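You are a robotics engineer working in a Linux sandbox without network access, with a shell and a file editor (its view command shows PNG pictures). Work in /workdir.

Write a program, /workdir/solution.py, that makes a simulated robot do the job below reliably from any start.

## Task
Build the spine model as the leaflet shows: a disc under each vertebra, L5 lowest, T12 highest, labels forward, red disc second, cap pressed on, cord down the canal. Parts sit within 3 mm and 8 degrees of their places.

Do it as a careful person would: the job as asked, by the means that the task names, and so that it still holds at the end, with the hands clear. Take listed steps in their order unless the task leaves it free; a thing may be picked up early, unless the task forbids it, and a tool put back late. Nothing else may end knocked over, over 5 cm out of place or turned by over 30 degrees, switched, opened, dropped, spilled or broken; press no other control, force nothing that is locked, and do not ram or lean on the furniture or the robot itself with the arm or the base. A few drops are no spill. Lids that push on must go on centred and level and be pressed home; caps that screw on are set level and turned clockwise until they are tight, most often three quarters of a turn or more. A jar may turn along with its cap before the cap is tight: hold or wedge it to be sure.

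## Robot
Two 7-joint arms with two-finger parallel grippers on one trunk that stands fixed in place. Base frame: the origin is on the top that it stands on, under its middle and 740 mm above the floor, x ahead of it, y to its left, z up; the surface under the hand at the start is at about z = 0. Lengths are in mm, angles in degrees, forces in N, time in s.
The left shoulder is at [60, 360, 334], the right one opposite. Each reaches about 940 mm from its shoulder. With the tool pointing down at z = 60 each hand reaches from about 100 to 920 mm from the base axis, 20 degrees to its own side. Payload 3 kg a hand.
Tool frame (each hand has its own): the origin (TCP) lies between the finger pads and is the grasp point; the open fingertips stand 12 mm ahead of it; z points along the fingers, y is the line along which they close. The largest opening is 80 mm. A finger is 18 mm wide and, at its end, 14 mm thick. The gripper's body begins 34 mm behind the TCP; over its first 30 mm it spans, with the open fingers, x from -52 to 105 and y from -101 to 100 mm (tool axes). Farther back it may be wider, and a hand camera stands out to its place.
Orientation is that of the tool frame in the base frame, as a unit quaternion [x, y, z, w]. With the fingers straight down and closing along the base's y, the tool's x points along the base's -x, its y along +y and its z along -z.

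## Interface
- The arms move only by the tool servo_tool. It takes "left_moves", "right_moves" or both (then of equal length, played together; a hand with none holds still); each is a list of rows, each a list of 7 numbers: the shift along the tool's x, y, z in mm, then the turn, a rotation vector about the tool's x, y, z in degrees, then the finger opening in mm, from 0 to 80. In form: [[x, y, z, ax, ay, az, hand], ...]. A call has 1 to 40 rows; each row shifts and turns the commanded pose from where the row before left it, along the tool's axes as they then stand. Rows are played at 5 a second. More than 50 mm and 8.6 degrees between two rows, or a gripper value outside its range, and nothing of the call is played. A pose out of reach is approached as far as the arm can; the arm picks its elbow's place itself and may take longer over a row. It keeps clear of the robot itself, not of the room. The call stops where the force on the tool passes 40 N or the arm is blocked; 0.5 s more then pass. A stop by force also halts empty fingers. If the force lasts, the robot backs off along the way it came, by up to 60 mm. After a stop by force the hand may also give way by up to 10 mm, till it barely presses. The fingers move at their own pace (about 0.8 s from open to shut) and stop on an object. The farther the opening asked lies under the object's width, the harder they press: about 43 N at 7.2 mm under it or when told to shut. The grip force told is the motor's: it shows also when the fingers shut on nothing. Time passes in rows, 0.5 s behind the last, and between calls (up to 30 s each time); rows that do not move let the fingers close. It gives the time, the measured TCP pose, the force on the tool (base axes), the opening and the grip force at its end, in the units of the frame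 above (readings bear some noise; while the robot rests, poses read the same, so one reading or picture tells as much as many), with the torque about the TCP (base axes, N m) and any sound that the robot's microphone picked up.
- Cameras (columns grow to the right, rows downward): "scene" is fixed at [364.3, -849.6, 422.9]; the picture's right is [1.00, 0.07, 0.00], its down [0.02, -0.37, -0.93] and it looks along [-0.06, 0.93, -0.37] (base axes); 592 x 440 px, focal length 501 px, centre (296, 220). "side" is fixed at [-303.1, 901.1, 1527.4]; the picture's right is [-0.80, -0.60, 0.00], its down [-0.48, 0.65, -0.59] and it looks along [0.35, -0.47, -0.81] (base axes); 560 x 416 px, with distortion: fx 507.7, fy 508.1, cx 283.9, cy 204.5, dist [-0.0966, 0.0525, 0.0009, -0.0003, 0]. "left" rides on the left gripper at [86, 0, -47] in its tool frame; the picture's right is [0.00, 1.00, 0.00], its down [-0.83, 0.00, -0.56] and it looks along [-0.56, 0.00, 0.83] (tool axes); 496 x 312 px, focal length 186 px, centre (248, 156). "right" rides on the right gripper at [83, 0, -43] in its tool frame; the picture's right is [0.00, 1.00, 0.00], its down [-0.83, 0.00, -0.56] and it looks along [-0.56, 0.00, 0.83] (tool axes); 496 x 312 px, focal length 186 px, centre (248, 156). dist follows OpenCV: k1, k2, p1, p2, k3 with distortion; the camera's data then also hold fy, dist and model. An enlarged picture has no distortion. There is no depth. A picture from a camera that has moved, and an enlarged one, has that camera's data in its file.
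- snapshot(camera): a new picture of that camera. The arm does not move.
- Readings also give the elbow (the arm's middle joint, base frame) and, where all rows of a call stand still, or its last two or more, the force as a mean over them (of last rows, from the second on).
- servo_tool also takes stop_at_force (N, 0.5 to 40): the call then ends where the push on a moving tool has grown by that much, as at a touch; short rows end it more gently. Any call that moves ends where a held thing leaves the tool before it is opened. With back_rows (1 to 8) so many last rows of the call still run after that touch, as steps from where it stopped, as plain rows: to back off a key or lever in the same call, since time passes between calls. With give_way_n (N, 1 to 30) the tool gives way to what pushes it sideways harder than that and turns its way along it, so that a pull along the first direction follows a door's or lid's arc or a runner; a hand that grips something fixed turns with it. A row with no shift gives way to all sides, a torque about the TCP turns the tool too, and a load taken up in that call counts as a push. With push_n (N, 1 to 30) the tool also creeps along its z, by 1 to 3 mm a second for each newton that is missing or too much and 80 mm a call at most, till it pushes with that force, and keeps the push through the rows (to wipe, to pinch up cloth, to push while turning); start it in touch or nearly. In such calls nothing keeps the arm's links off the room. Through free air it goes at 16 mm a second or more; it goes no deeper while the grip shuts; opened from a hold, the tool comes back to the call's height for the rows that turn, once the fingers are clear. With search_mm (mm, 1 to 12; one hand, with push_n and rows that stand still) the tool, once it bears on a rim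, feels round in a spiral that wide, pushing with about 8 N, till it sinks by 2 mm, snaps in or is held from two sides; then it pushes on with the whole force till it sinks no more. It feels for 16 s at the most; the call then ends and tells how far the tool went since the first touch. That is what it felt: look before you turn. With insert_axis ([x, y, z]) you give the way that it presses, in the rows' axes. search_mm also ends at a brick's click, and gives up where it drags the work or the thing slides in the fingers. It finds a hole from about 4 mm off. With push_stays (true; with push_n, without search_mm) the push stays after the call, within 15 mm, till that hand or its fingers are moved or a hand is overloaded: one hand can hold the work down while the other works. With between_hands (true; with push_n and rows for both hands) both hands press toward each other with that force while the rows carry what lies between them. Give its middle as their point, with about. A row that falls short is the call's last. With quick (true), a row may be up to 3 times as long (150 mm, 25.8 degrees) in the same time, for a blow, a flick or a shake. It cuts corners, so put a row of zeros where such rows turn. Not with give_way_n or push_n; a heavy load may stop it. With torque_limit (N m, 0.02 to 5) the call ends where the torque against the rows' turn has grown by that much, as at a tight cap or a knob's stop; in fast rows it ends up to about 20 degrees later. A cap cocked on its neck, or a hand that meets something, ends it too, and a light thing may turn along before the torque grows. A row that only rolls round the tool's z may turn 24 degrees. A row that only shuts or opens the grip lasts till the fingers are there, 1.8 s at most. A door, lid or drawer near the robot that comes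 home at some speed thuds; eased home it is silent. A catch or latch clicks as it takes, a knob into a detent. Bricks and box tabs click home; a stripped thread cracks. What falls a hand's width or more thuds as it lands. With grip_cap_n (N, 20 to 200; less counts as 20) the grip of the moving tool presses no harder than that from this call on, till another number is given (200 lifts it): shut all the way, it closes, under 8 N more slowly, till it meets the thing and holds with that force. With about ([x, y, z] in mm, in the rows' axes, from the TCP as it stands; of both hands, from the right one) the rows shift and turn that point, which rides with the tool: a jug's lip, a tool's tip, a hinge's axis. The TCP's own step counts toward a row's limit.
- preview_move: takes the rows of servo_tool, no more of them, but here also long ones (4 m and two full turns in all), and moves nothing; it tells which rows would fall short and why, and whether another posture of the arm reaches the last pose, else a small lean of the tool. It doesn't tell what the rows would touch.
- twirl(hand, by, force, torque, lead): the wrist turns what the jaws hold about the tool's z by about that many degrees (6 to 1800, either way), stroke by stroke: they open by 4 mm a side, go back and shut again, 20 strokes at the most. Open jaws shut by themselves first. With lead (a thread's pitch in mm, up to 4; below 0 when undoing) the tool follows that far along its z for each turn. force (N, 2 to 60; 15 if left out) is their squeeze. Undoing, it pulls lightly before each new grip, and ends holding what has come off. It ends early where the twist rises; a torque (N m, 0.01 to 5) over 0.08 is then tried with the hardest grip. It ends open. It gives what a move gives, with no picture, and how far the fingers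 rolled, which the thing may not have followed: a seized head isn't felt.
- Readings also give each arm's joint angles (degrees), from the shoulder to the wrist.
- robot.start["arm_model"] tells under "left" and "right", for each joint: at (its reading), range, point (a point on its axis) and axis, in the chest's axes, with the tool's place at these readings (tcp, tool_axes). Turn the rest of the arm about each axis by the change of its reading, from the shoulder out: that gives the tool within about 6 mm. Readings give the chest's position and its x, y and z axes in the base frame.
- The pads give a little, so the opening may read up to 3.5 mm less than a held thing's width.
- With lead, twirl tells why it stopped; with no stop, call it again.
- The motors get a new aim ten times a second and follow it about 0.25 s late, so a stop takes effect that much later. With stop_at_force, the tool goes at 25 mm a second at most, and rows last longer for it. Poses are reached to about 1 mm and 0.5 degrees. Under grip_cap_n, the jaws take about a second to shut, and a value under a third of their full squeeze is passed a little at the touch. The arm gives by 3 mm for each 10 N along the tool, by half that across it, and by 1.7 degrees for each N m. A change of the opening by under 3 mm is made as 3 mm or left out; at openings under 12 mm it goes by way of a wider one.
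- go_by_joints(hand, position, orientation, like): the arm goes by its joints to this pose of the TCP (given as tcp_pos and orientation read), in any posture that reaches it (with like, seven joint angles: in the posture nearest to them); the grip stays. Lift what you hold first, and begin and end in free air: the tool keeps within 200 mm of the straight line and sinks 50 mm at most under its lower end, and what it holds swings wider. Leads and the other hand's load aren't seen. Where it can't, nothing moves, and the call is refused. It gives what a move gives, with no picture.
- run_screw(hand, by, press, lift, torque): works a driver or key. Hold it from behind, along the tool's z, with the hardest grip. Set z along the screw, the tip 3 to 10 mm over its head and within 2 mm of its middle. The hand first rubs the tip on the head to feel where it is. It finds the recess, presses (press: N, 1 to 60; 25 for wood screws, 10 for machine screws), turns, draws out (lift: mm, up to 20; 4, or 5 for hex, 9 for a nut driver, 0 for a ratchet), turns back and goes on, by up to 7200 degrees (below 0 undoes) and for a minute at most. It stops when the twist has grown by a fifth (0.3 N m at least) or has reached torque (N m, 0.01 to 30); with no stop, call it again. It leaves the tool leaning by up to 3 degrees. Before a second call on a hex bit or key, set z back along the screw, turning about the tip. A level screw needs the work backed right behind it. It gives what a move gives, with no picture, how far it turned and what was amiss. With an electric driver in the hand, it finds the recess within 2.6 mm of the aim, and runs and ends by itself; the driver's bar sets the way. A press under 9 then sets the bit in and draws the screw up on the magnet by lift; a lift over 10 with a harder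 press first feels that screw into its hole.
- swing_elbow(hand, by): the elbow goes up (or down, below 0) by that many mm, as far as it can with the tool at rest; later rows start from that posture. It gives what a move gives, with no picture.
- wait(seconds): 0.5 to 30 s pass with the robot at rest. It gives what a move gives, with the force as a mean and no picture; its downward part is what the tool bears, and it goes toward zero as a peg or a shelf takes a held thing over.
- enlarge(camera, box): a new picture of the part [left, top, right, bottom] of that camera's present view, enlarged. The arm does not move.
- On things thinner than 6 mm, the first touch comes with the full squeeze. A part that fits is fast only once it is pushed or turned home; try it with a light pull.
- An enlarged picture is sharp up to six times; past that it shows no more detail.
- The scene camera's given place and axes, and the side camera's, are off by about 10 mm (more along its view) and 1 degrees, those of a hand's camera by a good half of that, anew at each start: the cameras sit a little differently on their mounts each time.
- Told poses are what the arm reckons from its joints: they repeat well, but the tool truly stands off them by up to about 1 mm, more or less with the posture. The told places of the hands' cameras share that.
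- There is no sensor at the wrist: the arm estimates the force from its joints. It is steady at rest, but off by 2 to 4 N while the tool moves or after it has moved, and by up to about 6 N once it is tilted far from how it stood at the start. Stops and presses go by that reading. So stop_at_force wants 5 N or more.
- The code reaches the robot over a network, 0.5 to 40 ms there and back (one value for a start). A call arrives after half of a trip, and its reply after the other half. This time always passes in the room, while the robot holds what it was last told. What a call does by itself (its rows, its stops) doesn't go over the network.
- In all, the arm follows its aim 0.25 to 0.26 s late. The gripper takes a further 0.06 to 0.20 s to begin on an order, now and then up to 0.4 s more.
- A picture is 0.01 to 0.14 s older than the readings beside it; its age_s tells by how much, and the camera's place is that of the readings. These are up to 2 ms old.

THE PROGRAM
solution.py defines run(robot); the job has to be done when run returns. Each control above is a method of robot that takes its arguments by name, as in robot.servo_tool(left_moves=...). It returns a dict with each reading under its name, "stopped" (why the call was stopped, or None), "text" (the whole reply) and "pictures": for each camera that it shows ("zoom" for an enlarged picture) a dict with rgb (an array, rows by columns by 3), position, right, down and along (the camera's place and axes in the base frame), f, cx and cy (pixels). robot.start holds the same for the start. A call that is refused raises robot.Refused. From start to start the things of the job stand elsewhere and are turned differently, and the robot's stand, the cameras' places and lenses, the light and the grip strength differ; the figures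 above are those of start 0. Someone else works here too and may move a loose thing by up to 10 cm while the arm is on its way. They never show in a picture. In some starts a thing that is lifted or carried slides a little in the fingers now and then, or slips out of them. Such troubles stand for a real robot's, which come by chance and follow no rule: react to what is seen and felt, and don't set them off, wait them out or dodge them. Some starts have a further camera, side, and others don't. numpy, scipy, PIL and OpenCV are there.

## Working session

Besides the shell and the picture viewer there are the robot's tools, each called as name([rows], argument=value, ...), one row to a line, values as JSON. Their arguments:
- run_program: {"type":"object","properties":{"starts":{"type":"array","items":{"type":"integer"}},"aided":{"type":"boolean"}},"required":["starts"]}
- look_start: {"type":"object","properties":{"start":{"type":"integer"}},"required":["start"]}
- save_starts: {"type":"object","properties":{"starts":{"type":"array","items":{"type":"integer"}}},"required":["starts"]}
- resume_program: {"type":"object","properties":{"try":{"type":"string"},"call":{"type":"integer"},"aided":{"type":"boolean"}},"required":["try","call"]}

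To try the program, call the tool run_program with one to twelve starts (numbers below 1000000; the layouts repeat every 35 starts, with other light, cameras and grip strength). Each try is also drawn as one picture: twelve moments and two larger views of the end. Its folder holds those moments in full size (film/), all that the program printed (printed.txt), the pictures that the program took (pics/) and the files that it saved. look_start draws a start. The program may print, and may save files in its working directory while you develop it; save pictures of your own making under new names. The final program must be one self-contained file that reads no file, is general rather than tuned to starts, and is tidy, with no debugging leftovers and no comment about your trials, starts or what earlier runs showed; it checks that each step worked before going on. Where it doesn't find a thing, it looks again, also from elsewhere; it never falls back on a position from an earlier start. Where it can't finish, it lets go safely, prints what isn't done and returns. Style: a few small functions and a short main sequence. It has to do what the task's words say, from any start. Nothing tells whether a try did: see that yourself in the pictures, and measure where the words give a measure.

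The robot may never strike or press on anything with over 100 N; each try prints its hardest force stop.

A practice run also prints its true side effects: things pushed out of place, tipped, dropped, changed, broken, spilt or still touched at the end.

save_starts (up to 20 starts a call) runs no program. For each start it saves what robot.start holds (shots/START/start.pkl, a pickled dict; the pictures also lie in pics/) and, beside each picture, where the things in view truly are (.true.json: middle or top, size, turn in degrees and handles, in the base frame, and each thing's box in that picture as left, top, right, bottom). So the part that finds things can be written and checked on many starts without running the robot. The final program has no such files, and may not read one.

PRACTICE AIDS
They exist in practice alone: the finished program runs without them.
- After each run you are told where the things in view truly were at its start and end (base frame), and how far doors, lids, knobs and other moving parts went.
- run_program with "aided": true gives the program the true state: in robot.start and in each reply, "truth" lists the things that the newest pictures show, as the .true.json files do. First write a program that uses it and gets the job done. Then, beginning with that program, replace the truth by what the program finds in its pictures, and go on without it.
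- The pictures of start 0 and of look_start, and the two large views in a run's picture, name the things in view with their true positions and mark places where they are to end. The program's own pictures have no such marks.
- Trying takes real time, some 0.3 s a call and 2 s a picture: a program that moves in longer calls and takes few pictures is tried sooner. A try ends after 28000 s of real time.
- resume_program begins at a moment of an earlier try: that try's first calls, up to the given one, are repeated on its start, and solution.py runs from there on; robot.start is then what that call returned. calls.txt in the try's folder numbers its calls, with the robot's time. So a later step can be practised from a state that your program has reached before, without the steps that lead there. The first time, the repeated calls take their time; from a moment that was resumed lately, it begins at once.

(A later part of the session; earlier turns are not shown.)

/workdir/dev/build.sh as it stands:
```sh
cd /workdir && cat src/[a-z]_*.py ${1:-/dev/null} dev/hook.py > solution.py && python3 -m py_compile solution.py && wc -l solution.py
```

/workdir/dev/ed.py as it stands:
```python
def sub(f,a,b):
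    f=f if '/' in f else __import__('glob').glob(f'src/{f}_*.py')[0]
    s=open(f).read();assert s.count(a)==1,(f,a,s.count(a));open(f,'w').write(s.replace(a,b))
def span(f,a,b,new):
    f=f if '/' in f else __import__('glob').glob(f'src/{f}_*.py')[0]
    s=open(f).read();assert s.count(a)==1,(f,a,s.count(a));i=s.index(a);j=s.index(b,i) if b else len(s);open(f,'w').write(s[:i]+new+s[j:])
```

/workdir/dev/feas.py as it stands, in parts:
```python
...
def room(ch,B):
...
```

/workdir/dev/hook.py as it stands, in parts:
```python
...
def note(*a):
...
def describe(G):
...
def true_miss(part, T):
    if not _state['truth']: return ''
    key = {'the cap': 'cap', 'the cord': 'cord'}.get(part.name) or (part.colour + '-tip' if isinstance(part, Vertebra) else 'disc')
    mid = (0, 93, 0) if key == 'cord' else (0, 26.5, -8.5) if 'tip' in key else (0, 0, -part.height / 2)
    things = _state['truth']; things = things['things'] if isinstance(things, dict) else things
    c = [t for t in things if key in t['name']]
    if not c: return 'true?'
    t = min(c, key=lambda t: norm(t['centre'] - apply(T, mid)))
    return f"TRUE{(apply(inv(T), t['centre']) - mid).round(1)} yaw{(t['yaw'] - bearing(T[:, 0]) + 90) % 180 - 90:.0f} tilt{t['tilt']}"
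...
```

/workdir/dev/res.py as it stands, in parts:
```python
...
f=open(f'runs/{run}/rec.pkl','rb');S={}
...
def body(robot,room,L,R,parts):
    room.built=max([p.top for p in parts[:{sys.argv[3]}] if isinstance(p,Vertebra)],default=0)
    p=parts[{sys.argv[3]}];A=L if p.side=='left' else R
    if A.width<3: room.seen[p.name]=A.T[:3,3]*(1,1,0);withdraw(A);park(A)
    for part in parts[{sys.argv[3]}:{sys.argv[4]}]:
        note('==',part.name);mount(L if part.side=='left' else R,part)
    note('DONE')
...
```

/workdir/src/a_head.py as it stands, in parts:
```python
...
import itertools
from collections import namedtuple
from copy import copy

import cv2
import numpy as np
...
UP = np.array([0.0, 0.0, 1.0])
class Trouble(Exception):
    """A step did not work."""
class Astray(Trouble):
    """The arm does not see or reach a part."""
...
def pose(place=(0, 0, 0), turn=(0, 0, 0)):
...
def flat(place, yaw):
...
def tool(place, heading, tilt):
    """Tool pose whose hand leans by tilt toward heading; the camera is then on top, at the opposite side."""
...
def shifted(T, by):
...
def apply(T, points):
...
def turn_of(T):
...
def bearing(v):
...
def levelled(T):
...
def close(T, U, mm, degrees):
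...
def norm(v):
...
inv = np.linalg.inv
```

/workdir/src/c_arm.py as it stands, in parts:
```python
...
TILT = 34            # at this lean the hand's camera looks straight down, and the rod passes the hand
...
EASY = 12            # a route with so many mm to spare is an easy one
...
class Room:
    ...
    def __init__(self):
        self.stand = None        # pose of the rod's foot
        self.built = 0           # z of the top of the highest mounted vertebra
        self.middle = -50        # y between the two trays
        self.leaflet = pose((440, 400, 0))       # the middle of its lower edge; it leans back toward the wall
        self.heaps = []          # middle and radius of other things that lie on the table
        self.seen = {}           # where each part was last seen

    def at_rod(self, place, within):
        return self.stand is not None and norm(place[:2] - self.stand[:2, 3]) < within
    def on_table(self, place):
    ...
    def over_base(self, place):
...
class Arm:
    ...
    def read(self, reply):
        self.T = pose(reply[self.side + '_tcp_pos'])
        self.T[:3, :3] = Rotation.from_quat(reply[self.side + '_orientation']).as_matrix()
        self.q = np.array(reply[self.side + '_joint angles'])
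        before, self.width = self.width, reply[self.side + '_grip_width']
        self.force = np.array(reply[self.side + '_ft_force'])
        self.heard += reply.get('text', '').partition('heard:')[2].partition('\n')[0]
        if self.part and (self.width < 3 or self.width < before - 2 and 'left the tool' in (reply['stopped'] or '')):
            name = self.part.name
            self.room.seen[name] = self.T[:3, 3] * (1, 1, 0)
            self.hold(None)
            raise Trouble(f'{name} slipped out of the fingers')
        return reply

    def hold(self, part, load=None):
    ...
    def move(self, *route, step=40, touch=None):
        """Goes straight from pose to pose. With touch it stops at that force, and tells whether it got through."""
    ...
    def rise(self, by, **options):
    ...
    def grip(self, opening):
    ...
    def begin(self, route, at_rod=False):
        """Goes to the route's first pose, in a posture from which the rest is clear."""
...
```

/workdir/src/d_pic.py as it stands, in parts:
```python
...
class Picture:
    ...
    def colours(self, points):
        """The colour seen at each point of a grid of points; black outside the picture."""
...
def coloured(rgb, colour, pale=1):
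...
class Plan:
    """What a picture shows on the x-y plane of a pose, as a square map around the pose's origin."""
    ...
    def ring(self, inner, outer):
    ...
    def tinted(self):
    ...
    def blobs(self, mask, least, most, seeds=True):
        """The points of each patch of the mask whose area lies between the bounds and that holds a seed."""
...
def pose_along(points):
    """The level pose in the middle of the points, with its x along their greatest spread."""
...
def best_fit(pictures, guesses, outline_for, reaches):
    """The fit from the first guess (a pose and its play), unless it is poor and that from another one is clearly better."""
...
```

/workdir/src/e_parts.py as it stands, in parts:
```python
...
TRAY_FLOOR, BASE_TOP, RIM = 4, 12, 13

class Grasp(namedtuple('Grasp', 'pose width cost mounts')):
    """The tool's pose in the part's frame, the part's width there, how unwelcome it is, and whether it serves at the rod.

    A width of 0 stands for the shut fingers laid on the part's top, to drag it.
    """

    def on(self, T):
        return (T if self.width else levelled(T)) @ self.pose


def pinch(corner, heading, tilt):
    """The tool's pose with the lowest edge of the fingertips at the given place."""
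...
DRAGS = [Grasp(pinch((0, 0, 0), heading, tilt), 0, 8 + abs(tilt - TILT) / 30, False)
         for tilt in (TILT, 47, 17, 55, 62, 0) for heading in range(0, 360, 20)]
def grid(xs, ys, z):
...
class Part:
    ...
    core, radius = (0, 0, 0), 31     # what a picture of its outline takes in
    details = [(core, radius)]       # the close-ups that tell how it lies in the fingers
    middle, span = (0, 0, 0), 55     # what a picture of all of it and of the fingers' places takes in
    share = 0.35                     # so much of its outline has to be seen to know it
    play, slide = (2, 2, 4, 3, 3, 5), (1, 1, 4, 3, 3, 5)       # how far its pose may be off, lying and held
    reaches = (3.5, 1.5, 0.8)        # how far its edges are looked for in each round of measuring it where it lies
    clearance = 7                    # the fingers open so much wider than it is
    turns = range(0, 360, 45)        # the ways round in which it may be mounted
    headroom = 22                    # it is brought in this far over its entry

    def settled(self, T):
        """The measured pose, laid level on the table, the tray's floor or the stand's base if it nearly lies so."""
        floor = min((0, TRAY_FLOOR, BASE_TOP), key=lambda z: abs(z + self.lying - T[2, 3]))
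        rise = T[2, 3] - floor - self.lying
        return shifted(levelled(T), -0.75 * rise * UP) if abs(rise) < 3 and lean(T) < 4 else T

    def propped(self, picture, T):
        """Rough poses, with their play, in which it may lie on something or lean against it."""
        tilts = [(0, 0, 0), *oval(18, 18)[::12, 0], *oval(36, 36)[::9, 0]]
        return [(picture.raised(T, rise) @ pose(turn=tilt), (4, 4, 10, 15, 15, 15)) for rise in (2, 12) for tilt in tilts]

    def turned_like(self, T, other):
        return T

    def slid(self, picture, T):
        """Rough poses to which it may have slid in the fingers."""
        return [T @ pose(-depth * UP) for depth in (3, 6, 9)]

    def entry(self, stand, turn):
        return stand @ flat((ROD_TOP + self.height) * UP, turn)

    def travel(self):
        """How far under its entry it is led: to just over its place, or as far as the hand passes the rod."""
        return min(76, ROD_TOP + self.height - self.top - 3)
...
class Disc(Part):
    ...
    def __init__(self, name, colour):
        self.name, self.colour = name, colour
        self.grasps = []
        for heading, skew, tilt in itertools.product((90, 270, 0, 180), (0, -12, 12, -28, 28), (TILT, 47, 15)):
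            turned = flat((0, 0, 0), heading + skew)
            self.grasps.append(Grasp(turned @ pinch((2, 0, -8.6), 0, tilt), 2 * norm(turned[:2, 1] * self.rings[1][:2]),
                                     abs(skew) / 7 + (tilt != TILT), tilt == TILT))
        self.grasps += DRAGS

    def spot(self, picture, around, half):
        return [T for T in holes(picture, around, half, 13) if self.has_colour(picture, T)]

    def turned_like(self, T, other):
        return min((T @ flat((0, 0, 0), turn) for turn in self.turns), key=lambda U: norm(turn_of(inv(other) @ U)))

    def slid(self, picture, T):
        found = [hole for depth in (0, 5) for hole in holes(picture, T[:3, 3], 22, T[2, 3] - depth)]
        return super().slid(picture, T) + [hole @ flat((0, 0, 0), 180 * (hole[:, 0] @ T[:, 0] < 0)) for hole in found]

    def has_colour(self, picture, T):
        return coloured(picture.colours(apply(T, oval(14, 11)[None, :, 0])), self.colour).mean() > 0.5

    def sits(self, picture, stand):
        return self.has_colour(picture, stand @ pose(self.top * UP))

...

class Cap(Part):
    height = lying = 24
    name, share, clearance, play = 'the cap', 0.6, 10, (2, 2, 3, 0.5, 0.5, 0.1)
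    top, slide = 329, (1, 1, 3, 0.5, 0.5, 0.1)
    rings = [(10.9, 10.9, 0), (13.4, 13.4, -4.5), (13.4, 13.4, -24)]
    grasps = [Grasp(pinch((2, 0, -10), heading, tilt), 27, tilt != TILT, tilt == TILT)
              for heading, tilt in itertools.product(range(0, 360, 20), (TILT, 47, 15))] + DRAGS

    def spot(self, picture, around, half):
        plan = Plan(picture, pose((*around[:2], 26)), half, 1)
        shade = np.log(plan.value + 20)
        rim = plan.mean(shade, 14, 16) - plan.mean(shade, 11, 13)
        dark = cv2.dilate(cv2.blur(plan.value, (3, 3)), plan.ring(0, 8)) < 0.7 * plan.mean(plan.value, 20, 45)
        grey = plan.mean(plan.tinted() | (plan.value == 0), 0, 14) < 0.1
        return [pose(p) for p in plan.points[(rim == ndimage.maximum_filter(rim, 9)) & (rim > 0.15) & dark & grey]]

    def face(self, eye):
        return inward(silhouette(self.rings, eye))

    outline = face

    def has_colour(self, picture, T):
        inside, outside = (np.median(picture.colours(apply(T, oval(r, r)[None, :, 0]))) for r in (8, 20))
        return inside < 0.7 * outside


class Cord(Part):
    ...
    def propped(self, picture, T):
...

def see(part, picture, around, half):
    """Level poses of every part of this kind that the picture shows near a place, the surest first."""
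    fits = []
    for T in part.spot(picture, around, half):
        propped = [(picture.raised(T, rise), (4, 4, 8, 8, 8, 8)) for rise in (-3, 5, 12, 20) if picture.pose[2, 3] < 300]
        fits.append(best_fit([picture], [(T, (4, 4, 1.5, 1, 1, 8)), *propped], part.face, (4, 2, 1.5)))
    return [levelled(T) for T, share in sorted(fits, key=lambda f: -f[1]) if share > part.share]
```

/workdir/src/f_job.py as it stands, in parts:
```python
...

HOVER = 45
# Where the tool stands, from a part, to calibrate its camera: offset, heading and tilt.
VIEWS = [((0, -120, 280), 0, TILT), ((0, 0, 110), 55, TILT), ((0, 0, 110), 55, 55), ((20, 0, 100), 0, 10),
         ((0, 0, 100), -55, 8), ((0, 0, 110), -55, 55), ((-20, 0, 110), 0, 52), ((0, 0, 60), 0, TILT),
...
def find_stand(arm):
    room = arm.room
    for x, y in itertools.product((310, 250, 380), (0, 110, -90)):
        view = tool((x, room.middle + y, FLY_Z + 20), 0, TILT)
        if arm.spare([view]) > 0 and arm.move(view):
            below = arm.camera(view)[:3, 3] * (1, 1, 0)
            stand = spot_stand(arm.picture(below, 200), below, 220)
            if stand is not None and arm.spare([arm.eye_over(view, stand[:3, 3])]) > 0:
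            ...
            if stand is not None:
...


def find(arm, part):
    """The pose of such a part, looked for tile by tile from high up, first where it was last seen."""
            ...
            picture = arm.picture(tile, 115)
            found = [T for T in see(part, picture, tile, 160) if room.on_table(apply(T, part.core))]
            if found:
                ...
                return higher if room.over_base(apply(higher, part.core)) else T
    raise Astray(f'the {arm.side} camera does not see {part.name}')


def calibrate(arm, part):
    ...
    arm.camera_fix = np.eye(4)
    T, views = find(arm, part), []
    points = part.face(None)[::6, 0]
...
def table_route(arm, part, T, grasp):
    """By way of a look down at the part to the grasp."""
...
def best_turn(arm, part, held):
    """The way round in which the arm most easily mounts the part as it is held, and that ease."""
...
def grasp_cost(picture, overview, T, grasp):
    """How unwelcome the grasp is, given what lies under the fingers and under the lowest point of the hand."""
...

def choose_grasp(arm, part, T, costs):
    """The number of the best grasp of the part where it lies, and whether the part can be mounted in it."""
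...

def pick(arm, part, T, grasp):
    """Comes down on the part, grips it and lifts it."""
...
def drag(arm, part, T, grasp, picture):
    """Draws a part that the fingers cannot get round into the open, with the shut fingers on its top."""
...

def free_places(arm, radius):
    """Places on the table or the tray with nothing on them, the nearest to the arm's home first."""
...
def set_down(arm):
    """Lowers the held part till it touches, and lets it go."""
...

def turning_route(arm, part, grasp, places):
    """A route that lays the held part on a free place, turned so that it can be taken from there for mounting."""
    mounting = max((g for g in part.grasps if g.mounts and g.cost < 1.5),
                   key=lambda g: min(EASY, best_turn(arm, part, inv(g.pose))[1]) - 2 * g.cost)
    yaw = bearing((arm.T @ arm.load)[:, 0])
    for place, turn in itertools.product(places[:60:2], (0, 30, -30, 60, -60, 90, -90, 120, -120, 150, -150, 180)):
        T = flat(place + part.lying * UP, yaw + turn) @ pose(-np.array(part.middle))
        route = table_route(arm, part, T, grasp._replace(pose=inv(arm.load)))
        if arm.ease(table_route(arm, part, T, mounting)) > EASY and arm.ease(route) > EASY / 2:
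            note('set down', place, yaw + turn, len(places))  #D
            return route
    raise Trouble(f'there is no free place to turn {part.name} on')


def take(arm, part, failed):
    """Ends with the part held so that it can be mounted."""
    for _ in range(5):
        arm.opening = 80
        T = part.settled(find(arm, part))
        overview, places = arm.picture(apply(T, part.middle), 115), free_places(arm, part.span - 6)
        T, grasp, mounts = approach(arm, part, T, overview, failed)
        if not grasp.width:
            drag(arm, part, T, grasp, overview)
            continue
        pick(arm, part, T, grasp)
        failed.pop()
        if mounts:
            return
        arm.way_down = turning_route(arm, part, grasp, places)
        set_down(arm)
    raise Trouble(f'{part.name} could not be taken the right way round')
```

```bash
cd /workdir && cp -r src dev/src_033 && cat > /tmp/e.py <<'EOF'
exec(open('dev/ed.py').read())
sub('a',"from collections import namedtuple\nfrom copy import copy\n","from copy import copy\nfrom dataclasses import dataclass, replace\n")
sub('c',"""        self.seen = {}           # where each part was last seen
""","""        self.seen = {}           # where each part was last seen
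        self.fallen = set()      # the parts that have slipped out of the fingers
""")
sub('c',"""            self.hold(None)
            raise Trouble(f'{name} slipped""","""            self.room.fallen.add(name)
            self.hold(None)
            raise Trouble(f'{name} slipped""")
span('e',"class Grasp(","    def on(self",'''@dataclass(eq=False)
class Grasp:
    pose: np.ndarray     # the tool's pose in the part's frame
    width: float         # the part's width there; 0 stands for shut fingers that only drag or push it
    cost: float          # how unwelcome it is
    serves: bool         # whether the part can be mounted or set upright in it, and not just moved

''')
sub('e',"""    headroom = 22                    # it is brought in this far over its entry
""","""    headroom = 22                    # it is brought in this far over its entry
    toppled = None                   # the same part, lying on its side
    release = None                   # if it lies wrongly: the tool's pose over a free place that sets it upright

    def see(self, picture, around, half):
        \"\"\"Level poses of every part of this kind that the picture shows near a place, the surest first.\"\"\"
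        fits = []
        for T in self.spot(picture, around, half):
            raised = [(picture.raised(T, rise), (4, 4, 8, 8, 8, 8)) for rise in (-3, 5, 12, 20) if picture.pose[2, 3] < 300]
            fits.append(best_fit([picture], [(T, (4, 4, 1.5, 1, 1, 8)), *raised], self.face, (4, 2, 1.5)))
        return [levelled(T) for T, share in sorted(fits, key=lambda f: -f[1]) if share > self.share]

    def measure(self, pictures, T):
        \"\"\"Its pose as two close pictures show it, and whether that is sure.\"\"\"
        T, share = best_fit(pictures, [(T, self.play), *self.propped(pictures[0], T)], self.face, self.reaches)
        note('pick', T[:3, 3], turn_of(flat((0, 0, 0), -bearing(T[:, 0])) @ T)[:2], bearing(T[:, 0]), share, true_miss(self, T))  #D
        return self.settled(T), share > 0.53
""")
span('e',"def see(part",None,"")
sub('e',"""        self.grasps += DRAGS

    def spot(self, picture, around, half):
        found = []
        for hole, flip""","""        self.grasps += DRAGS
        self.toppled, self.flipped = ToppledVertebra(name, colour), copy(self)
        self.flipped.grasps = [replace(grasp, serves=False) for grasp in self.grasps if grasp.pose[1, 3] < 20]
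        self.flipped.grasps.append(Grasp(tool((0, 68, -12), 90, 57), 11, 0, True))
        self.flipped.release = tool((0, 0, 98), 0, -72)

    def upside_down(self, pictures, T):
        \"\"\"Whether the arch, which belongs to the upper half, lies deep: two views of it agree at its depth.\"\"\"
        def agreement(depth):
            arch = apply(T, grid(np.arange(-30, 31), np.arange(22, 70), -depth))
            return np.corrcoef([np.ptp(picture.colours(arch), axis=2).ravel() for picture in pictures])[0, 1]
        note('depth', max(range(30), key=agreement), max(map(agreement, range(30))))  #D
        return max(range(30), key=agreement) > self.height / 2

    def spot(self, picture, around, half):
        found = []
        for hole, flip""")
sub('e',"class Cap(Part):",'''class ToppledVertebra(Part):
    """A vertebra on its side, to be pushed over. Its frame lies at the height of the push, and x runs along its faces."""
    lying, span = 44, 70
    grasps = [Grasp(flat((0, 0, 0), side) @ pinch((38, 0, 0), skew, tilt), 0, abs(skew) / 20, False)
              for side in (90, 270) for skew in (0, -30, 30, -60, 60, -90, 90) for tilt in (TILT, 0)]

    def __init__(self, name, colour):
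        self.name, self.colour = name, colour

    def see(self, picture, around, half):
        plan = Plan(picture, pose((*around[:2], self.lying)), half + 40, 1)
        tip = ndimage.binary_opening(coloured(plan.rgb, self.colour), plan.ring(0, 3))
        return [pose_along(blob) for blob in plan.blobs(plan.tinted(), 1000, 4500, tip)]

    turns, turned_like = Disc.turns, Disc.turned_like

    def measure(self, pictures, T):
        return T, True


class Cap(Part):''')
span('f',"def find(arm","    room = arm.room\n    tray",'''def sightings(arm, part, picture, around, half):
    """How the part lies, upright or toppled by a fall, and the poses in which the picture shows it so."""
    for lie in filter(None, (part, part.name in arm.room.fallen and part.toppled)):
        found = [T for T in lie.see(picture, around, half) if arm.room.on_table(apply(T, lie.core))]
        if found:
            return lie, found
    return part, []


def find(arm, part):
    """How such a part lies and its pose, looked for tile by tile from high up, first where it was last seen."""
''')
span('f',"            found = [T for T in see(part, picture, tile","    raise Astray(f'the {arm.side} camera","""            lie, found = sightings(arm, part, picture, tile, 160)
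            if found:
                T = min(found, key=lambda T: norm(T[:3, 3] - near) // 25)
                higher = picture.raised(T, BASE_TOP + lie.lying - T[2, 3])
                return lie, higher if room.over_base(apply(higher, lie.core)) else T
""")
sub('f',"T, views = find(arm, part), []","T, views = find(arm, part)[1], []")
span('f',"def choose_grasp(","def pick(",'''def service(arm, part, grasp):
    """How easily the arm goes on with the part in this grasp; below 0 if it cannot."""
    if not grasp.serves:
        return -1
    return min(EASY, best_turn(arm, part, inv(grasp.pose))[1]) if part.release is None else EASY


def choose_grasp(arm, part, T, costs):
    """The best grasp of the part where it lies; one that only moves it, if need be."""
    best, best_merit = None, -np.inf
    for grasp in sorted(costs, key=costs.get):
        if EASY - costs[grasp] - 7 * (not grasp.serves) <= best_merit:
            continue
        ease = min(EASY, arm.ease(table_route(arm, part, T, grasp)))
        if ease > 0:
            onward = service(arm, part, grasp)
            merit = ease - costs[grasp] - ((EASY - onward) / 2 if onward > 0 else 7)
            if merit > best_merit:
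                best, best_merit = (grasp, onward > 0), merit
    if not best:
        raise Astray(f'the {arm.side} arm does not reach {part.name}')
    note('grasp', part.name, type(part).__name__[:3], T[:3, 3], bearing(T[:, 0]), best_merit, best[1], costs[best[0]], describe(best[0].pose), best[0].width)  #D
    return best


def look_closely(arm, part, lie, T, grasp):
    """Measures the part from straight above and from over the grasp.

    Gives how it lies, its pose, whether that is sure, and the first picture.
    """
    middle, hover = apply(T, lie.middle), shifted(grasp.on(T), HOVER * UP)
    picture = arm.picture(middle, lie.span)
    lie, found = sightings(arm, part, picture, middle, 40)
    found = [seen for seen in found if norm((apply(seen, lie.middle) - middle)[:2]) < (25 if lie is part else 50)]
    if not found:
        raise Trouble(f'{part.name} is no longer where it was')
    T = lie.settled(lie.turned_like(found[0], T))
    arm.opening = grasp.width + lie.clearance if grasp.width else 80
    arm.move(hover, step=12)
    T, sure = lie.measure([picture, arm.picture(apply(T, lie.core), lie.radius)], T)
    if isinstance(lie, Vertebra): lie.upside_down([picture, arm.picture(middle, lie.span)], T)  #D
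    if isinstance(lie, Vertebra) and part.name in arm.room.fallen:
        lie = part.flipped if part.upside_down([picture, arm.picture(middle, lie.span)], T) else part
    return lie, T, sure, picture


def approach(arm, part, lie, T, overview, failed):
    """Brings the hand over the part, choosing the grasp anew after each closer look.

    Gives how the part lies, its pose, the grasp and whether that serves. The grasp is entered in failed till it has worked.
    """
    picture, chosen, sure = overview, None, True
    for looks in range(6):
        arm.room.seen[part.name] = apply(T, lie.middle)
        tried = [grasp for grasp, where in failed if norm((where - T)[:2, 3]) < 12]
        doubt = 3 * sum(grasp.width > 0 for grasp in tried) + 25 * (not sure)
        costs = {grasp: grasp_cost(picture, overview, T, grasp) + 9 * tried.count(grasp) + doubt * (grasp.width > 0)
                 - 1.5 * looks ** 2 * (grasp is chosen) for grasp in lie.grasps}
        before, (chosen, serves) = chosen, choose_grasp(arm, lie, T, costs)
        arm.way_down = table_route(arm, lie, T, chosen)
        failed.append((chosen, T))
        if chosen is before and close(arm.T, arm.way_down[1], 15, 15):
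            return lie, T, chosen, serves
        arm.opening = 80
        arm.begin(arm.way_down)
        lie, T, sure, picture = look_closely(arm, part, lie, T, chosen)
        failed.pop()
    raise Trouble(f'the looks at {part.name} do not agree')


''')
sub('f',"def free_places(",'''def tip_over(arm, T, grasp):
    """Sweeps the shut fingers through the upper half of a vertebra that stands on its side."""
    goal = grasp.on(T)
    arm.grip(0)
    arm.move(shifted(goal, 30 * UP), goal, shifted(goal, (T - goal)[:3, 3] * (1.4, 1.4, 0)), step=4, touch=12)
    arm.rise(HOVER, step=15)


def free_places(''')
span('f',"def turning_route(",None,'''def turning_route(arm, part, grasp, places):
    """A route that lays the held part on a free place, turned so that it can be taken there in a grasp that serves."""
    wanted = max((g for g in part.grasps if g.cost < 1.5), key=lambda g: service(arm, part, g) - 2 * g.cost)
    yaw = bearing((arm.T @ arm.load)[:, 0])
    for place, turn in itertools.product(places[:60:2], TURNS):
        T = flat(place + part.lying * UP, yaw + turn) @ pose(-np.array(part.middle))
        route = table_route(arm, part, T, replace(grasp, pose=inv(arm.load)))
        if arm.ease(table_route(arm, part, T, wanted)) > EASY and arm.ease(route) > EASY / 2:
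            note('set down', place, yaw + turn, len(places))  #D
            return route
    raise Trouble(f'there is no free place to turn {part.name} on')


def righting_route(arm, part, places):
    """A route that ends over a free place, with the held part turned so far that it comes to rest upright."""
    for place, turn in itertools.product(places[:60:2], TURNS):
        route = [flat(place + height * UP, turn) @ part.release for height in (HOVER + 30, HOVER, 0)]
        if arm.ease(route) > EASY:
            note('set down righting', place, turn, len(places))  #D
            return route
    raise Trouble(f'there is no free place to set {part.name} upright on')


def take(arm, part, failed):
    """Ends with the part held so that it can be mounted; first frees it, turns it or sets it upright as need be."""
    for _ in range(6):
        arm.opening = 80
        lie, T = find(arm, part)
        overview, places = arm.picture(apply(T, lie.middle), 115), free_places(arm, part.span - 6)
        lie, T, grasp, serves = approach(arm, part, lie, lie.settled(T), overview, failed)
        if isinstance(lie, ToppledVertebra):
            tip_over(arm, T, grasp)
        elif not grasp.width:
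            drag(arm, lie, T, grasp, overview)
        else:
            pick(arm, lie, T, grasp)
            failed.pop()
            if serves and lie is part:
                return
            arm.way_down = righting_route(arm, lie, places) if serves else turning_route(arm, lie, grasp, places)
            set_down(arm)
    raise Trouble(f'{part.name} could not be taken the right way round')


''')
sub('f',"HOVER = 45\n","HOVER = 45\nTURNS = sorted(range(-150, 181, 30), key=abs)\n")
EOF
python3 /tmp/e.py; sed -i 's/part.height \/ 2/getattr(part, "height", 0) \/ 2/' dev/hook.py; sed -i "s/isinstance(part, Vertebra) else 'disc'/isinstance(part, (Vertebra, ToppledVertebra)) else 'disc'/" dev/hook.py;  sed -i 's/if A.width<3: room.seen/room.fallen.add(p.name)\n    if A.width<3: room.seen/' dev/res.py; python3 dev/res.py 026_22 127 1 2
```

```text
1528 solution.py
```

```bash
cd /workdir && wc -l src/*.py && cat src/a_head.py src/b_chain.py src/c_arm.py
```

```text
   74 src/a_head.py
   90 src/b_chain.py
  243 src/c_arm.py
  171 src/d_pic.py
  325 src/e_parts.py
  351 src/f_job.py
  210 src/g_mount.py
 1464 total
"""Builds the spine model: discs and vertebrae onto the rod, the cap on top, the cord down the canal."""
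import itertools
from copy import copy
from dataclasses import dataclass, replace

import cv2
import numpy as np
from scipy import ndimage
from scipy.optimize import least_squares
from scipy.spatial.transform import Rotation

UP = np.array([0.0, 0.0, 1.0])


class Trouble(Exception):
    """A step did not work."""


class Astray(Trouble):
    """The arm does not see or reach a part."""


# ---------------------------------------------------------------- poses (4 x 4 matrices, mm and degrees)

def pose(place=(0, 0, 0), turn=(0, 0, 0)):
    T = np.eye(4)
    T[:3, :3] = Rotation.from_rotvec(turn, degrees=True).as_matrix()
    T[:3, 3] = place
    return T


def flat(place, yaw):
    return pose(place, (0, 0, yaw))


def tool(place, heading, tilt):
    """Tool pose whose hand leans by tilt toward heading; the camera is then on top, at the opposite side."""
    return flat(place, heading) @ pose(turn=(0, 180 + tilt, 0))


def shifted(T, by):
    return pose(by) @ T


def apply(T, points):
    return np.asarray(points, float) @ T[:3, :3].T + T[:3, 3]


def turn_of(T):
    return Rotation.from_matrix(T[..., :3, :3]).as_rotvec(degrees=True)


def bearing(v):
    return np.degrees(np.arctan2(v[1], v[0]))


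def lean(T):
    return np.degrees(np.arccos(np.clip(T[2, 2], -1, 1)))


def levelled(T):
    return flat(T[:3, 3], bearing(T[:, 0]))


def close(T, U, mm, degrees):
    return norm((T - U)[:3, 3]) < mm and norm(turn_of(inv(T) @ U)) < degrees


def norm(v):
    return np.linalg.norm(v, axis=-1)


inv = np.linalg.inv


# ---------------------------------------------------------------- the arms' shape and reach

# Balls (x, y, z, radius) that cover the hand, its camera and the fingers, in the tool frame.
BODY = [(0, y, z, r) for y in (-78, -39, 0, 39, 78) for z, r in ((-58, 27), (-100, 33))] + [
    (0, -70, -140, 30), (0, 70, -140, 30), (90, 0, -60, 20), (55, 0, -85, 10), (-40, 0, -68, 17)]
HAND = BODY + [(0, -42, -5, 16), (0, 42, -5, 16)]
POST = [((-5, 0, 110), (-190, 0, 880), 26), ((-90, 0, 95), (55, 0, 95), 32), ((0, 0, 0), (0, 0, 50), 58)]


def to_segment(points, a, b):
    a, d = np.asarray(a, float), np.subtract(b, a)
    along = np.clip((points - a) @ d / max(d @ d, 1e-9), 0, 1)
    return norm(points - a - along[..., None] * d)


class Chain:
    """One arm's joints, and balls that cover its links. Every method takes a batch of postures."""

    def __init__(self, model, chest):
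        self.zero = np.array(model['at'])
        self.low, self.high = np.array(model['range']).T
        p = self.points = np.array(model['point']) + chest
        a = self.axes = np.array(model['axis']) / norm(model['axis'])[:, None]
        self.tip = pose(np.add(model['tcp'], chest), turn_of(np.array(model['tool_axes']).T))
        self.shoulder = p[0]
        forearm, side = a[4] * ((p[3] - p[4]) @ a[4]), a[0, 2] * a[5]
        balls = [(0, p[0] + k * a[1], 58) for k in (-70, 0, 70)]
        balls += [(0, p[0] - k * UP - j * a[0, 2] * a[1], r) for k, j, r in
                  ((70, 45, 58), (130, 10, 57), (180, 0, 57), (220, 0, 60), (270, 0, 67), (320, 0, 73))]
        balls += [(1, (p[0] + p[2]) / 2, 60), (2, p[3] + 55 * a[3], 60), (2, p[3] - 55 * a[3], 60)]
        balls += [(3, p[4] + k * forearm, 58) for k in (0.95, 0.75)]
        balls += [(4, p[4] + k * forearm + j * side, r) for k, j, r in
                  ((0.55, 0, 58), (0.4, 50, 45), (0.25, 80, 35), (0.12, 80, 42), (0, 80, 52), (0, 10, 50))]
        balls += [(5, apply(self.tip, (0, 0, z)), 48) for z in (-140, -190, -240)]
        self.bare = balls
        self.carry([])

    def carry(self, load):
        """Sets the balls, in the tool's frame, that ride with the hand."""
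        balls = self.bare + [(6, apply(self.tip, b[:3]), b[3]) for b in HAND + load]
        self.link, self.centres, self.radii = (np.array(v) for v in zip(*balls))

    def frames(self, q):
        """The motion of each link from the start posture: (postures, 7, 4, 4)."""
        q = np.atleast_2d(q)
        T = np.zeros(q.shape + (4, 4))
        turns = ((q - self.zero)[..., None] * self.axes).reshape(-1, 3)
        T[..., :3, :3] = Rotation.from_rotvec(turns, degrees=True).as_matrix().reshape(-1, 7, 3, 3)
        T[..., :3, 3] = self.points - np.einsum('njab,jb->nja', T[..., :3, :3], self.points)
        T[..., 3, 3] = 1
        for j in range(1, 7):
            T[:, j] = T[:, j - 1] @ T[:, j]
        return T

    def tools(self, q):
        return self.frames(q)[:, 6] @ self.tip

    def balls(self, q):
        T = self.frames(q)[:, self.link]
        return np.einsum('njab,jb->nja', T[..., :3, :3], self.centres) + T[..., :3, 3]

    def solve(self, goal, q, steps=40):
        """Postures for the goal, each found from its own first guess, and which of them do reach it."""
        q = np.array(np.atleast_2d(q), float)
        for _ in range(steps):
            T = self.frames(q)
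            now = T[:, 6] @ self.tip
            miss = np.hstack([(goal[:3, 3] - now[:, :3, 3]) / 300, np.radians(turn_of(goal @ inv(now)))])
            axes = np.einsum('njab,jb->nja', T[..., :3, :3], self.axes)
            points = np.einsum('njab,jb->nja', T[..., :3, :3], self.points) + T[..., :3, 3]
            J = np.concatenate([np.cross(axes, now[:, None, :3, 3] - points) / 300, axes], 2)
            for _ in range(2):
                step = (J @ np.linalg.solve(J.transpose(0, 2, 1) @ J + 1e-3 * np.eye(6), miss[..., None]))[..., 0]
                J = J * ~((q <= self.low) & (step < 0) | (q >= self.high) & (step > 0))[..., None]
            step /= np.maximum(1, np.abs(step).max(1, keepdims=True) / 0.4)
            q = np.clip(q + np.degrees(step), self.low, self.high)
        return q, norm(miss) < 0.003

    def slack(self, q):
        """Degrees left to the nearest end of a joint."""
        return np.minimum(q - self.low, self.high - q).min(-1)

    def own_gap(self, balls):
        """Room between the wrist or hand and the arm's own column and foot."""
        inner, outer = self.link <= 1, self.link >= 4
        gaps = (norm(balls[:, outer, None] - balls[:, None, inner]) - self.radii[inner]).min(2)
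        heel = self.shoulder * (1, 1, 0) - (75, 0, 0)
        return (np.minimum(gaps, norm(balls[:, outer] - heel) - 100) - self.radii[outer]).min(1)

# ---------------------------------------------------------------- moving

TILT = 34            # at this lean the hand's camera looks straight down, and the rod passes the hand
FLY_Z = 400
BODY_GAP = 33        # the robot keeps at least this far from itself
EASY = 12            # a route with so many mm to spare is an easy one
ROD_TOP, SACRUM_TOP = 321, 100
VERTEBRA = [(0, 0, -10, 25), (-25, 32, -8, 20), (25, 32, -8, 20), (0, 52, -8, 20)]        # balls that cover one


class Room:
    """What the arms have to keep off."""

    def __init__(self):
        self.stand = None        # pose of the rod's foot
        self.built = 0           # z of the top of the highest mounted vertebra
        self.middle = -50        # y between the two trays
        self.leaflet = pose((440, 400, 0))       # the middle of its lower edge; it leans back toward the wall
        self.heaps = []          # middle and radius of other things that lie on the table
        self.seen = {}           # where each part was last seen
        self.fallen = set()      # the parts that have slipped out of the fingers

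    def at_rod(self, place, within):
        return self.stand is not None and norm(place[:2] - self.stand[:2, 3]) < within

    def on_table(self, place):
        return 20 < place[0] < 620 and -560 < place[1] - self.middle < 520 and not self.at_rod(place, 20)

    def over_base(self, place):
        x, y, _ = apply(inv(self.stand), place)
        return abs(x) < 70 and -55 < y < 75

    def gap(self, balls, hand, at_rod):
        x, y, z = np.moveaxis(balls, -1, 0)
        behind = apply(inv(self.leaflet), balls)[..., 0]
        leaflet = np.max([(0.62 * z - 8 - behind) / 1.2, z - 268, self.middle + 30 - y], 0)
        gaps = [np.clip(self.leaflet[0, 3] + 210, 600, 650) - x, leaflet, np.where(hand, np.inf, z - 36)]
        gaps += [np.maximum(norm(balls[..., :2] - middle) - radius, z - 45) for middle, radius in self.heaps]
        if self.stand is not None:
            near = apply(inv(self.stand), balls)
            sacrum = to_segment(near, (-35, 5, 80), (35, 5, 80)) - 22
            rod = to_segment(near, (0, 0, 0), (0, 0, ROD_TOP)) - 18
            spine = np.min([norm(near[..., :2] - ball[:2]) - ball[3] for ball in VERTEBRA], 0)
            spine = np.maximum(spine, z - self.built) - np.where(hand, 3, 10) if self.built else rod
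            gaps += [sacrum, np.where(hand & at_rod, np.inf, np.minimum(rod, spine))]
        return np.min(gaps, 0)


def between(a, b, step, turn_step=8):
    """Poses on the straight way from a (left out) to b."""
    shift, turn = b[:3, 3] - a[:3, 3], turn_of(inv(a) @ b)
    n = max(1, int(np.ceil(max(norm(shift) / step, norm(turn) / turn_step))))
    return [shifted(a @ pose(turn=turn * k / n), shift * k / n) for k in range(1, n + 1)]


class Arm:
    def __init__(self, robot, side, room):
        self.robot, self.side, self.room = robot, side, room
        self.sign = 1 if side == 'left' else -1
        self.chain = Chain(robot.start['arm_model'][side], robot.start['chest position'])
        self.other = None
        self.random = np.random.default_rng(0)
        self.opening = self.width = 80
        self.heard = ''                      # the sounds since the fingers last opened or shut
        self.way_down = None                 # a route to a place where the held part may be laid
        self.part = self.load = None         # the held part, and its pose in the tool's frame
        self.read(robot.start)
        self.told_mount = inv(self.T) @ told_pose(robot.start['pictures'][side])
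        self.camera_fix, self.white = np.eye(4), 1

    def read(self, reply):
        self.T = pose(reply[self.side + '_tcp_pos'])
        self.T[:3, :3] = Rotation.from_quat(reply[self.side + '_orientation']).as_matrix()
        self.q = np.array(reply[self.side + '_joint angles'])
        before, self.width = self.width, reply[self.side + '_grip_width']
        self.force = np.array(reply[self.side + '_ft_force'])
        self.heard += reply.get('text', '').partition('heard:')[2].partition('\n')[0]
        if self.part and (self.width < 3 or self.width < before - 2 and 'left the tool' in (reply['stopped'] or '')):
            name = self.part.name
            self.room.seen[name] = self.T[:3, 3] * (1, 1, 0)
            self.room.fallen.add(name)
            self.hold(None)
            raise Trouble(f'{name} slipped out of the fingers')
        return reply

    def hold(self, part, load=None):
        self.part, self.load = part, load
        self.chain.carry([(*apply(load, ball[:3]), ball[3]) for ball in part.balls] if part else [])

    def rows(self, rows, **options):
        """Plays the rows; tells whether they ran to their end."""
        for k in range(0, len(rows), 40):
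            moves = [[*map(float, row), float(self.opening)] for row in rows[k:k + 40]]
            if self.read(self.robot.servo_tool(**{self.side + '_moves': moves}, **options))['stopped']:
                return False
        return True

    def move(self, *route, step=40, touch=None):
        """Goes straight from pose to pose. With touch it stops at that force, and tells whether it got through."""
        path = [self.T]
        for goal in route:
            path += between(path[-1], goal, step)
        steps = [inv(a) @ b for a, b in zip(path, path[1:])]
        through = self.rows([[*s[:3, 3], *turn_of(s)] for s in steps], **({'stop_at_force': touch} if touch else {}))
        if not touch and not close(self.T, path[-1], 12, 5):
            note('short', (self.T - path[-1])[:3, 3], self.q.round(), self.T[:3, 3])  #D
            raise Trouble(f'the {self.side} arm did not get where it was sent')
        return through

    def rise(self, by, **options):
        return self.move(shifted(self.T, by * UP), **options)

    def grip(self, opening):
        self.hold(None)
        self.opening, self.heard = min(80, opening), ''
        self.rows([[0] * 6])

    def home(self):
        """The pose high over this arm's tray."""
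        return tool((390, self.room.middle + 420 * self.sign, FLY_Z), 0, TILT)

    def margin(self, q, at_rod):
        """How many mm each posture has to spare: to the robot itself, to the room and to the joints' ends."""
        chain, other = self.chain, self.other.chain
        balls = chain.balls(q)
        body = [to_segment(balls, a, b) - r for a, b, r in POST]
        body.append((norm(balls[:, :, None] - other.balls(self.other.q)[0]) - other.radii).min(2))
        own = np.minimum((np.min(body, 0) - chain.radii)[:, chain.link > 0].min(1), chain.own_gap(balls)) - BODY_GAP
        own = np.maximum(own, (own + 8) / 5)       # the robot guards itself, so a little less is worth a try
        room = (self.room.gap(balls, chain.link == 6, at_rod) - chain.radii)[:, chain.link > 0].min(1)
        return np.min([own, room, 3 * (chain.slack(q) - 1)], 0)

    def trace(self, q, route, at_rod):
        """The least margin on the route for each posture that it is begun in, and the postures at its end."""
        least = np.full(len(q), np.inf)
        for a, b in zip(route[:1] + route, route):
            for goal in between(a, b, 45, 14):
                q, reached = self.chain.solve(goal, q, 4)
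                least = np.minimum(least, np.where(reached, self.margin(q, at_rod), -np.inf))
        return least, q

    def spare(self, route, at_rod=False, via=()):
        """The least margin on the route and on the straight way to it from where the arm is."""
        there, q = self.trace(self.q[None], [self.T, *via, route[0]], False)
        return min(there, self.trace(q, route, at_rod)[0])[0]

    def postures(self, route, at_rod=False):
        """Postures at the route's first pose from which the whole route is clear, and their margins."""
        hand = np.array(HAND)
        if min((self.room.gap(apply(T, hand[:, :3]), True, at_rod) - hand[:, 3]).min() for T in route) < 0:
            return np.zeros((0, 7)), np.zeros(0)
        guesses = self.random.uniform((-150, -60, -150, 80, -130, 0, -200), (150, 90, 150, 170, 130, 150, 110), (100, 7))
        q, reached = self.chain.solve(route[-1], np.vstack([self.q, guesses]))
        best = q[np.argsort(np.where(reached, -self.margin(q, at_rod), np.inf))[:16]]
        q, reached = self.chain.solve(route[-1], np.vstack([q[reached], *self.random.normal(best, 12, (4, 16, 7))]), 8)
        q = q[reached & (self.margin(q, at_rod) > 0)]
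        if not len(q):
            return q, np.zeros(0)
        q = self.trace(q, route[::-1], at_rod)[1]
        least = self.trace(q, route, at_rod)[0]
        return q[least > 0], least[least > 0]

    def ease(self, route, at_rod=False):
        return self.postures(route, at_rod)[1].max(initial=-1)

    def begin(self, route, at_rod=False):
        """Goes to the route's first pose, in a posture from which the rest is clear."""
        way = between(self.T, route[0], 40)
        arc = [shifted(way[(len(way) - 1) // 2], abs(self.T - route[0])[2, 3] / 2 * UP)]
        if self.spare(route, at_rod, arc) > EASY:
            guess = self.trace(self.q[None], [self.T, *arc, route[0]], False)[1][0]  #D
            self.move(*arc, route[0])
            if np.abs(guess - self.q).max() > 15: note('drift', (self.q - guess).round())  #D
        if self.spare(route, at_rod) > EASY:
            return self.move(route[0])
        q, least = self.postures(route, at_rod)
        for k in np.argsort(0.04 * norm(q - self.q) - np.minimum(least, 2 * EASY))[:15:3]:
            if self.spare(route, at_rod) < min(EASY, least[k] - 5):
                self.swing(q[k])
                note('swung', self.side, self.spare(route, at_rod), least[k], len(q), self.q.round())  #D
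        if self.spare(route, at_rod) < -5:
            raise Trouble(f'the {self.side} arm finds no clear way')
        return self.move(route[0])

    def judge(self, ways):
        """The least margin and the cost of each way through the joints' space."""
        q = np.linspace(ways[:, :-1], ways[:, 1:], int(np.abs(np.diff(ways[0], axis=0)).max() / 7) + 3)[1:]
        T, hand = self.chain.tools(q.reshape(-1, 7)), self.chain.link == 6
        lowest = (self.chain.balls(q.reshape(-1, 7))[:, hand, 2] - self.chain.radii[hand]).min(1)
        margins = np.minimum(self.margin(q.reshape(-1, 7), False), lowest - 30)
        astray = np.maximum(0, np.abs(T[:, :3, 3] - (330, self.room.middle, 350)) - (130, 450, 150)).sum(1)
        tipped = 1 - T[:, 2, :3] @ self.load[:3, 2] if self.part else 0
        costs = np.maximum(0, 2 * EASY - margins) ** 2 + astray + 1000 * tipped
        length = norm(np.diff(ways, axis=1)).sum(1)
        return margins.reshape(q.shape[:3]).min((0, 2)), costs.reshape(q.shape[:3]).mean((0, 2)) + 0.3 * length

    def swing(self, goal):
        """Goes by the joints to a posture, if the way there can be bent till it is clear."""
        way, here = np.linspace(self.q, goal, 5), self.margin(self.q[None], False)[0]
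        bends = np.sin(np.outer(np.arange(5), (1, 2, 3)) * np.pi / 4) * (1, 0.5, 0.3)
        for k in range(30):
            ways = way + bends @ self.random.normal(size=(30, 3, 7)) * np.linspace(0, 25, 30)[:, None, None]
            least, costs = self.judge(ways)
            way, least = ways[costs.argmin()], least[costs.argmin()]
            if k > 6 and least > min(EASY, here - 2):
                break
        note('way', k, least, here, costs.min())  #D
        if least > min(0, here - 2):
            # In short steps, since the robot picks its own way for a long one.
            all(self.step_to(q) for a, b in zip(way, way[1:]) for q in np.linspace(a, b, int(np.abs(b - a).max() / 26) + 2)[1:])

    def step_to(self, q):
        T = self.chain.tools(q)[0]
        try:
            reply = self.robot.go_by_joints(hand=self.side, position=T[:3, 3].tolist(), like=q.tolist(),
                                            orientation=Rotation.from_matrix(T[:3, :3]).as_quat().tolist())
        except self.robot.Refused:
            return False
        stopped = self.read(reply)['stopped']
        if stopped or np.abs(self.q - q).max() > 12: note('joints off', q.round(), self.q.round(), self.margin(self.q[None], False), T[:3, 3])  #D
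        return not stopped and norm(self.chain.balls(q) - self.chain.balls(self.q)).max() < 35

    def camera(self, T):
        return T @ self.told_mount @ self.camera_fix

    def eye_over(self, T, place):
        """The tool's pose, shifted sideways till its camera stands straight over the place."""
        return shifted(T, (place - self.camera(T)[:3, 3]) * (1, 1, 0))

    def picture(self, around=None, radius=0):
        """The hand camera's whole view, or a close-up of a ball in the room."""
        if around is None:
            return Picture(self.robot.snapshot(camera=self.side)['pictures'][self.side], self.camera_fix, self.white)
        whole = Picture(self.robot.start['pictures'][self.side])
        whole.pose = self.camera(self.T)
        ring = whole.pixels(around + radius * np.vstack([whole.pose[:3, :2].T, -whole.pose[:3, :2].T]))
        size = np.array(whole.rgb.shape[1::-1])
        half = size * np.clip((np.ptp(ring, axis=0) / size).max(), 1 / 6, 0.9) / 2
        middle = np.clip(ring.mean(0), half, size - half)
        reply = self.robot.enlarge(camera=self.side, box=[*(middle - half).tolist(), *(middle + half).tolist()])
        return Picture(reply['pictures']['zoom'], self.camera_fix, self.white)
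```

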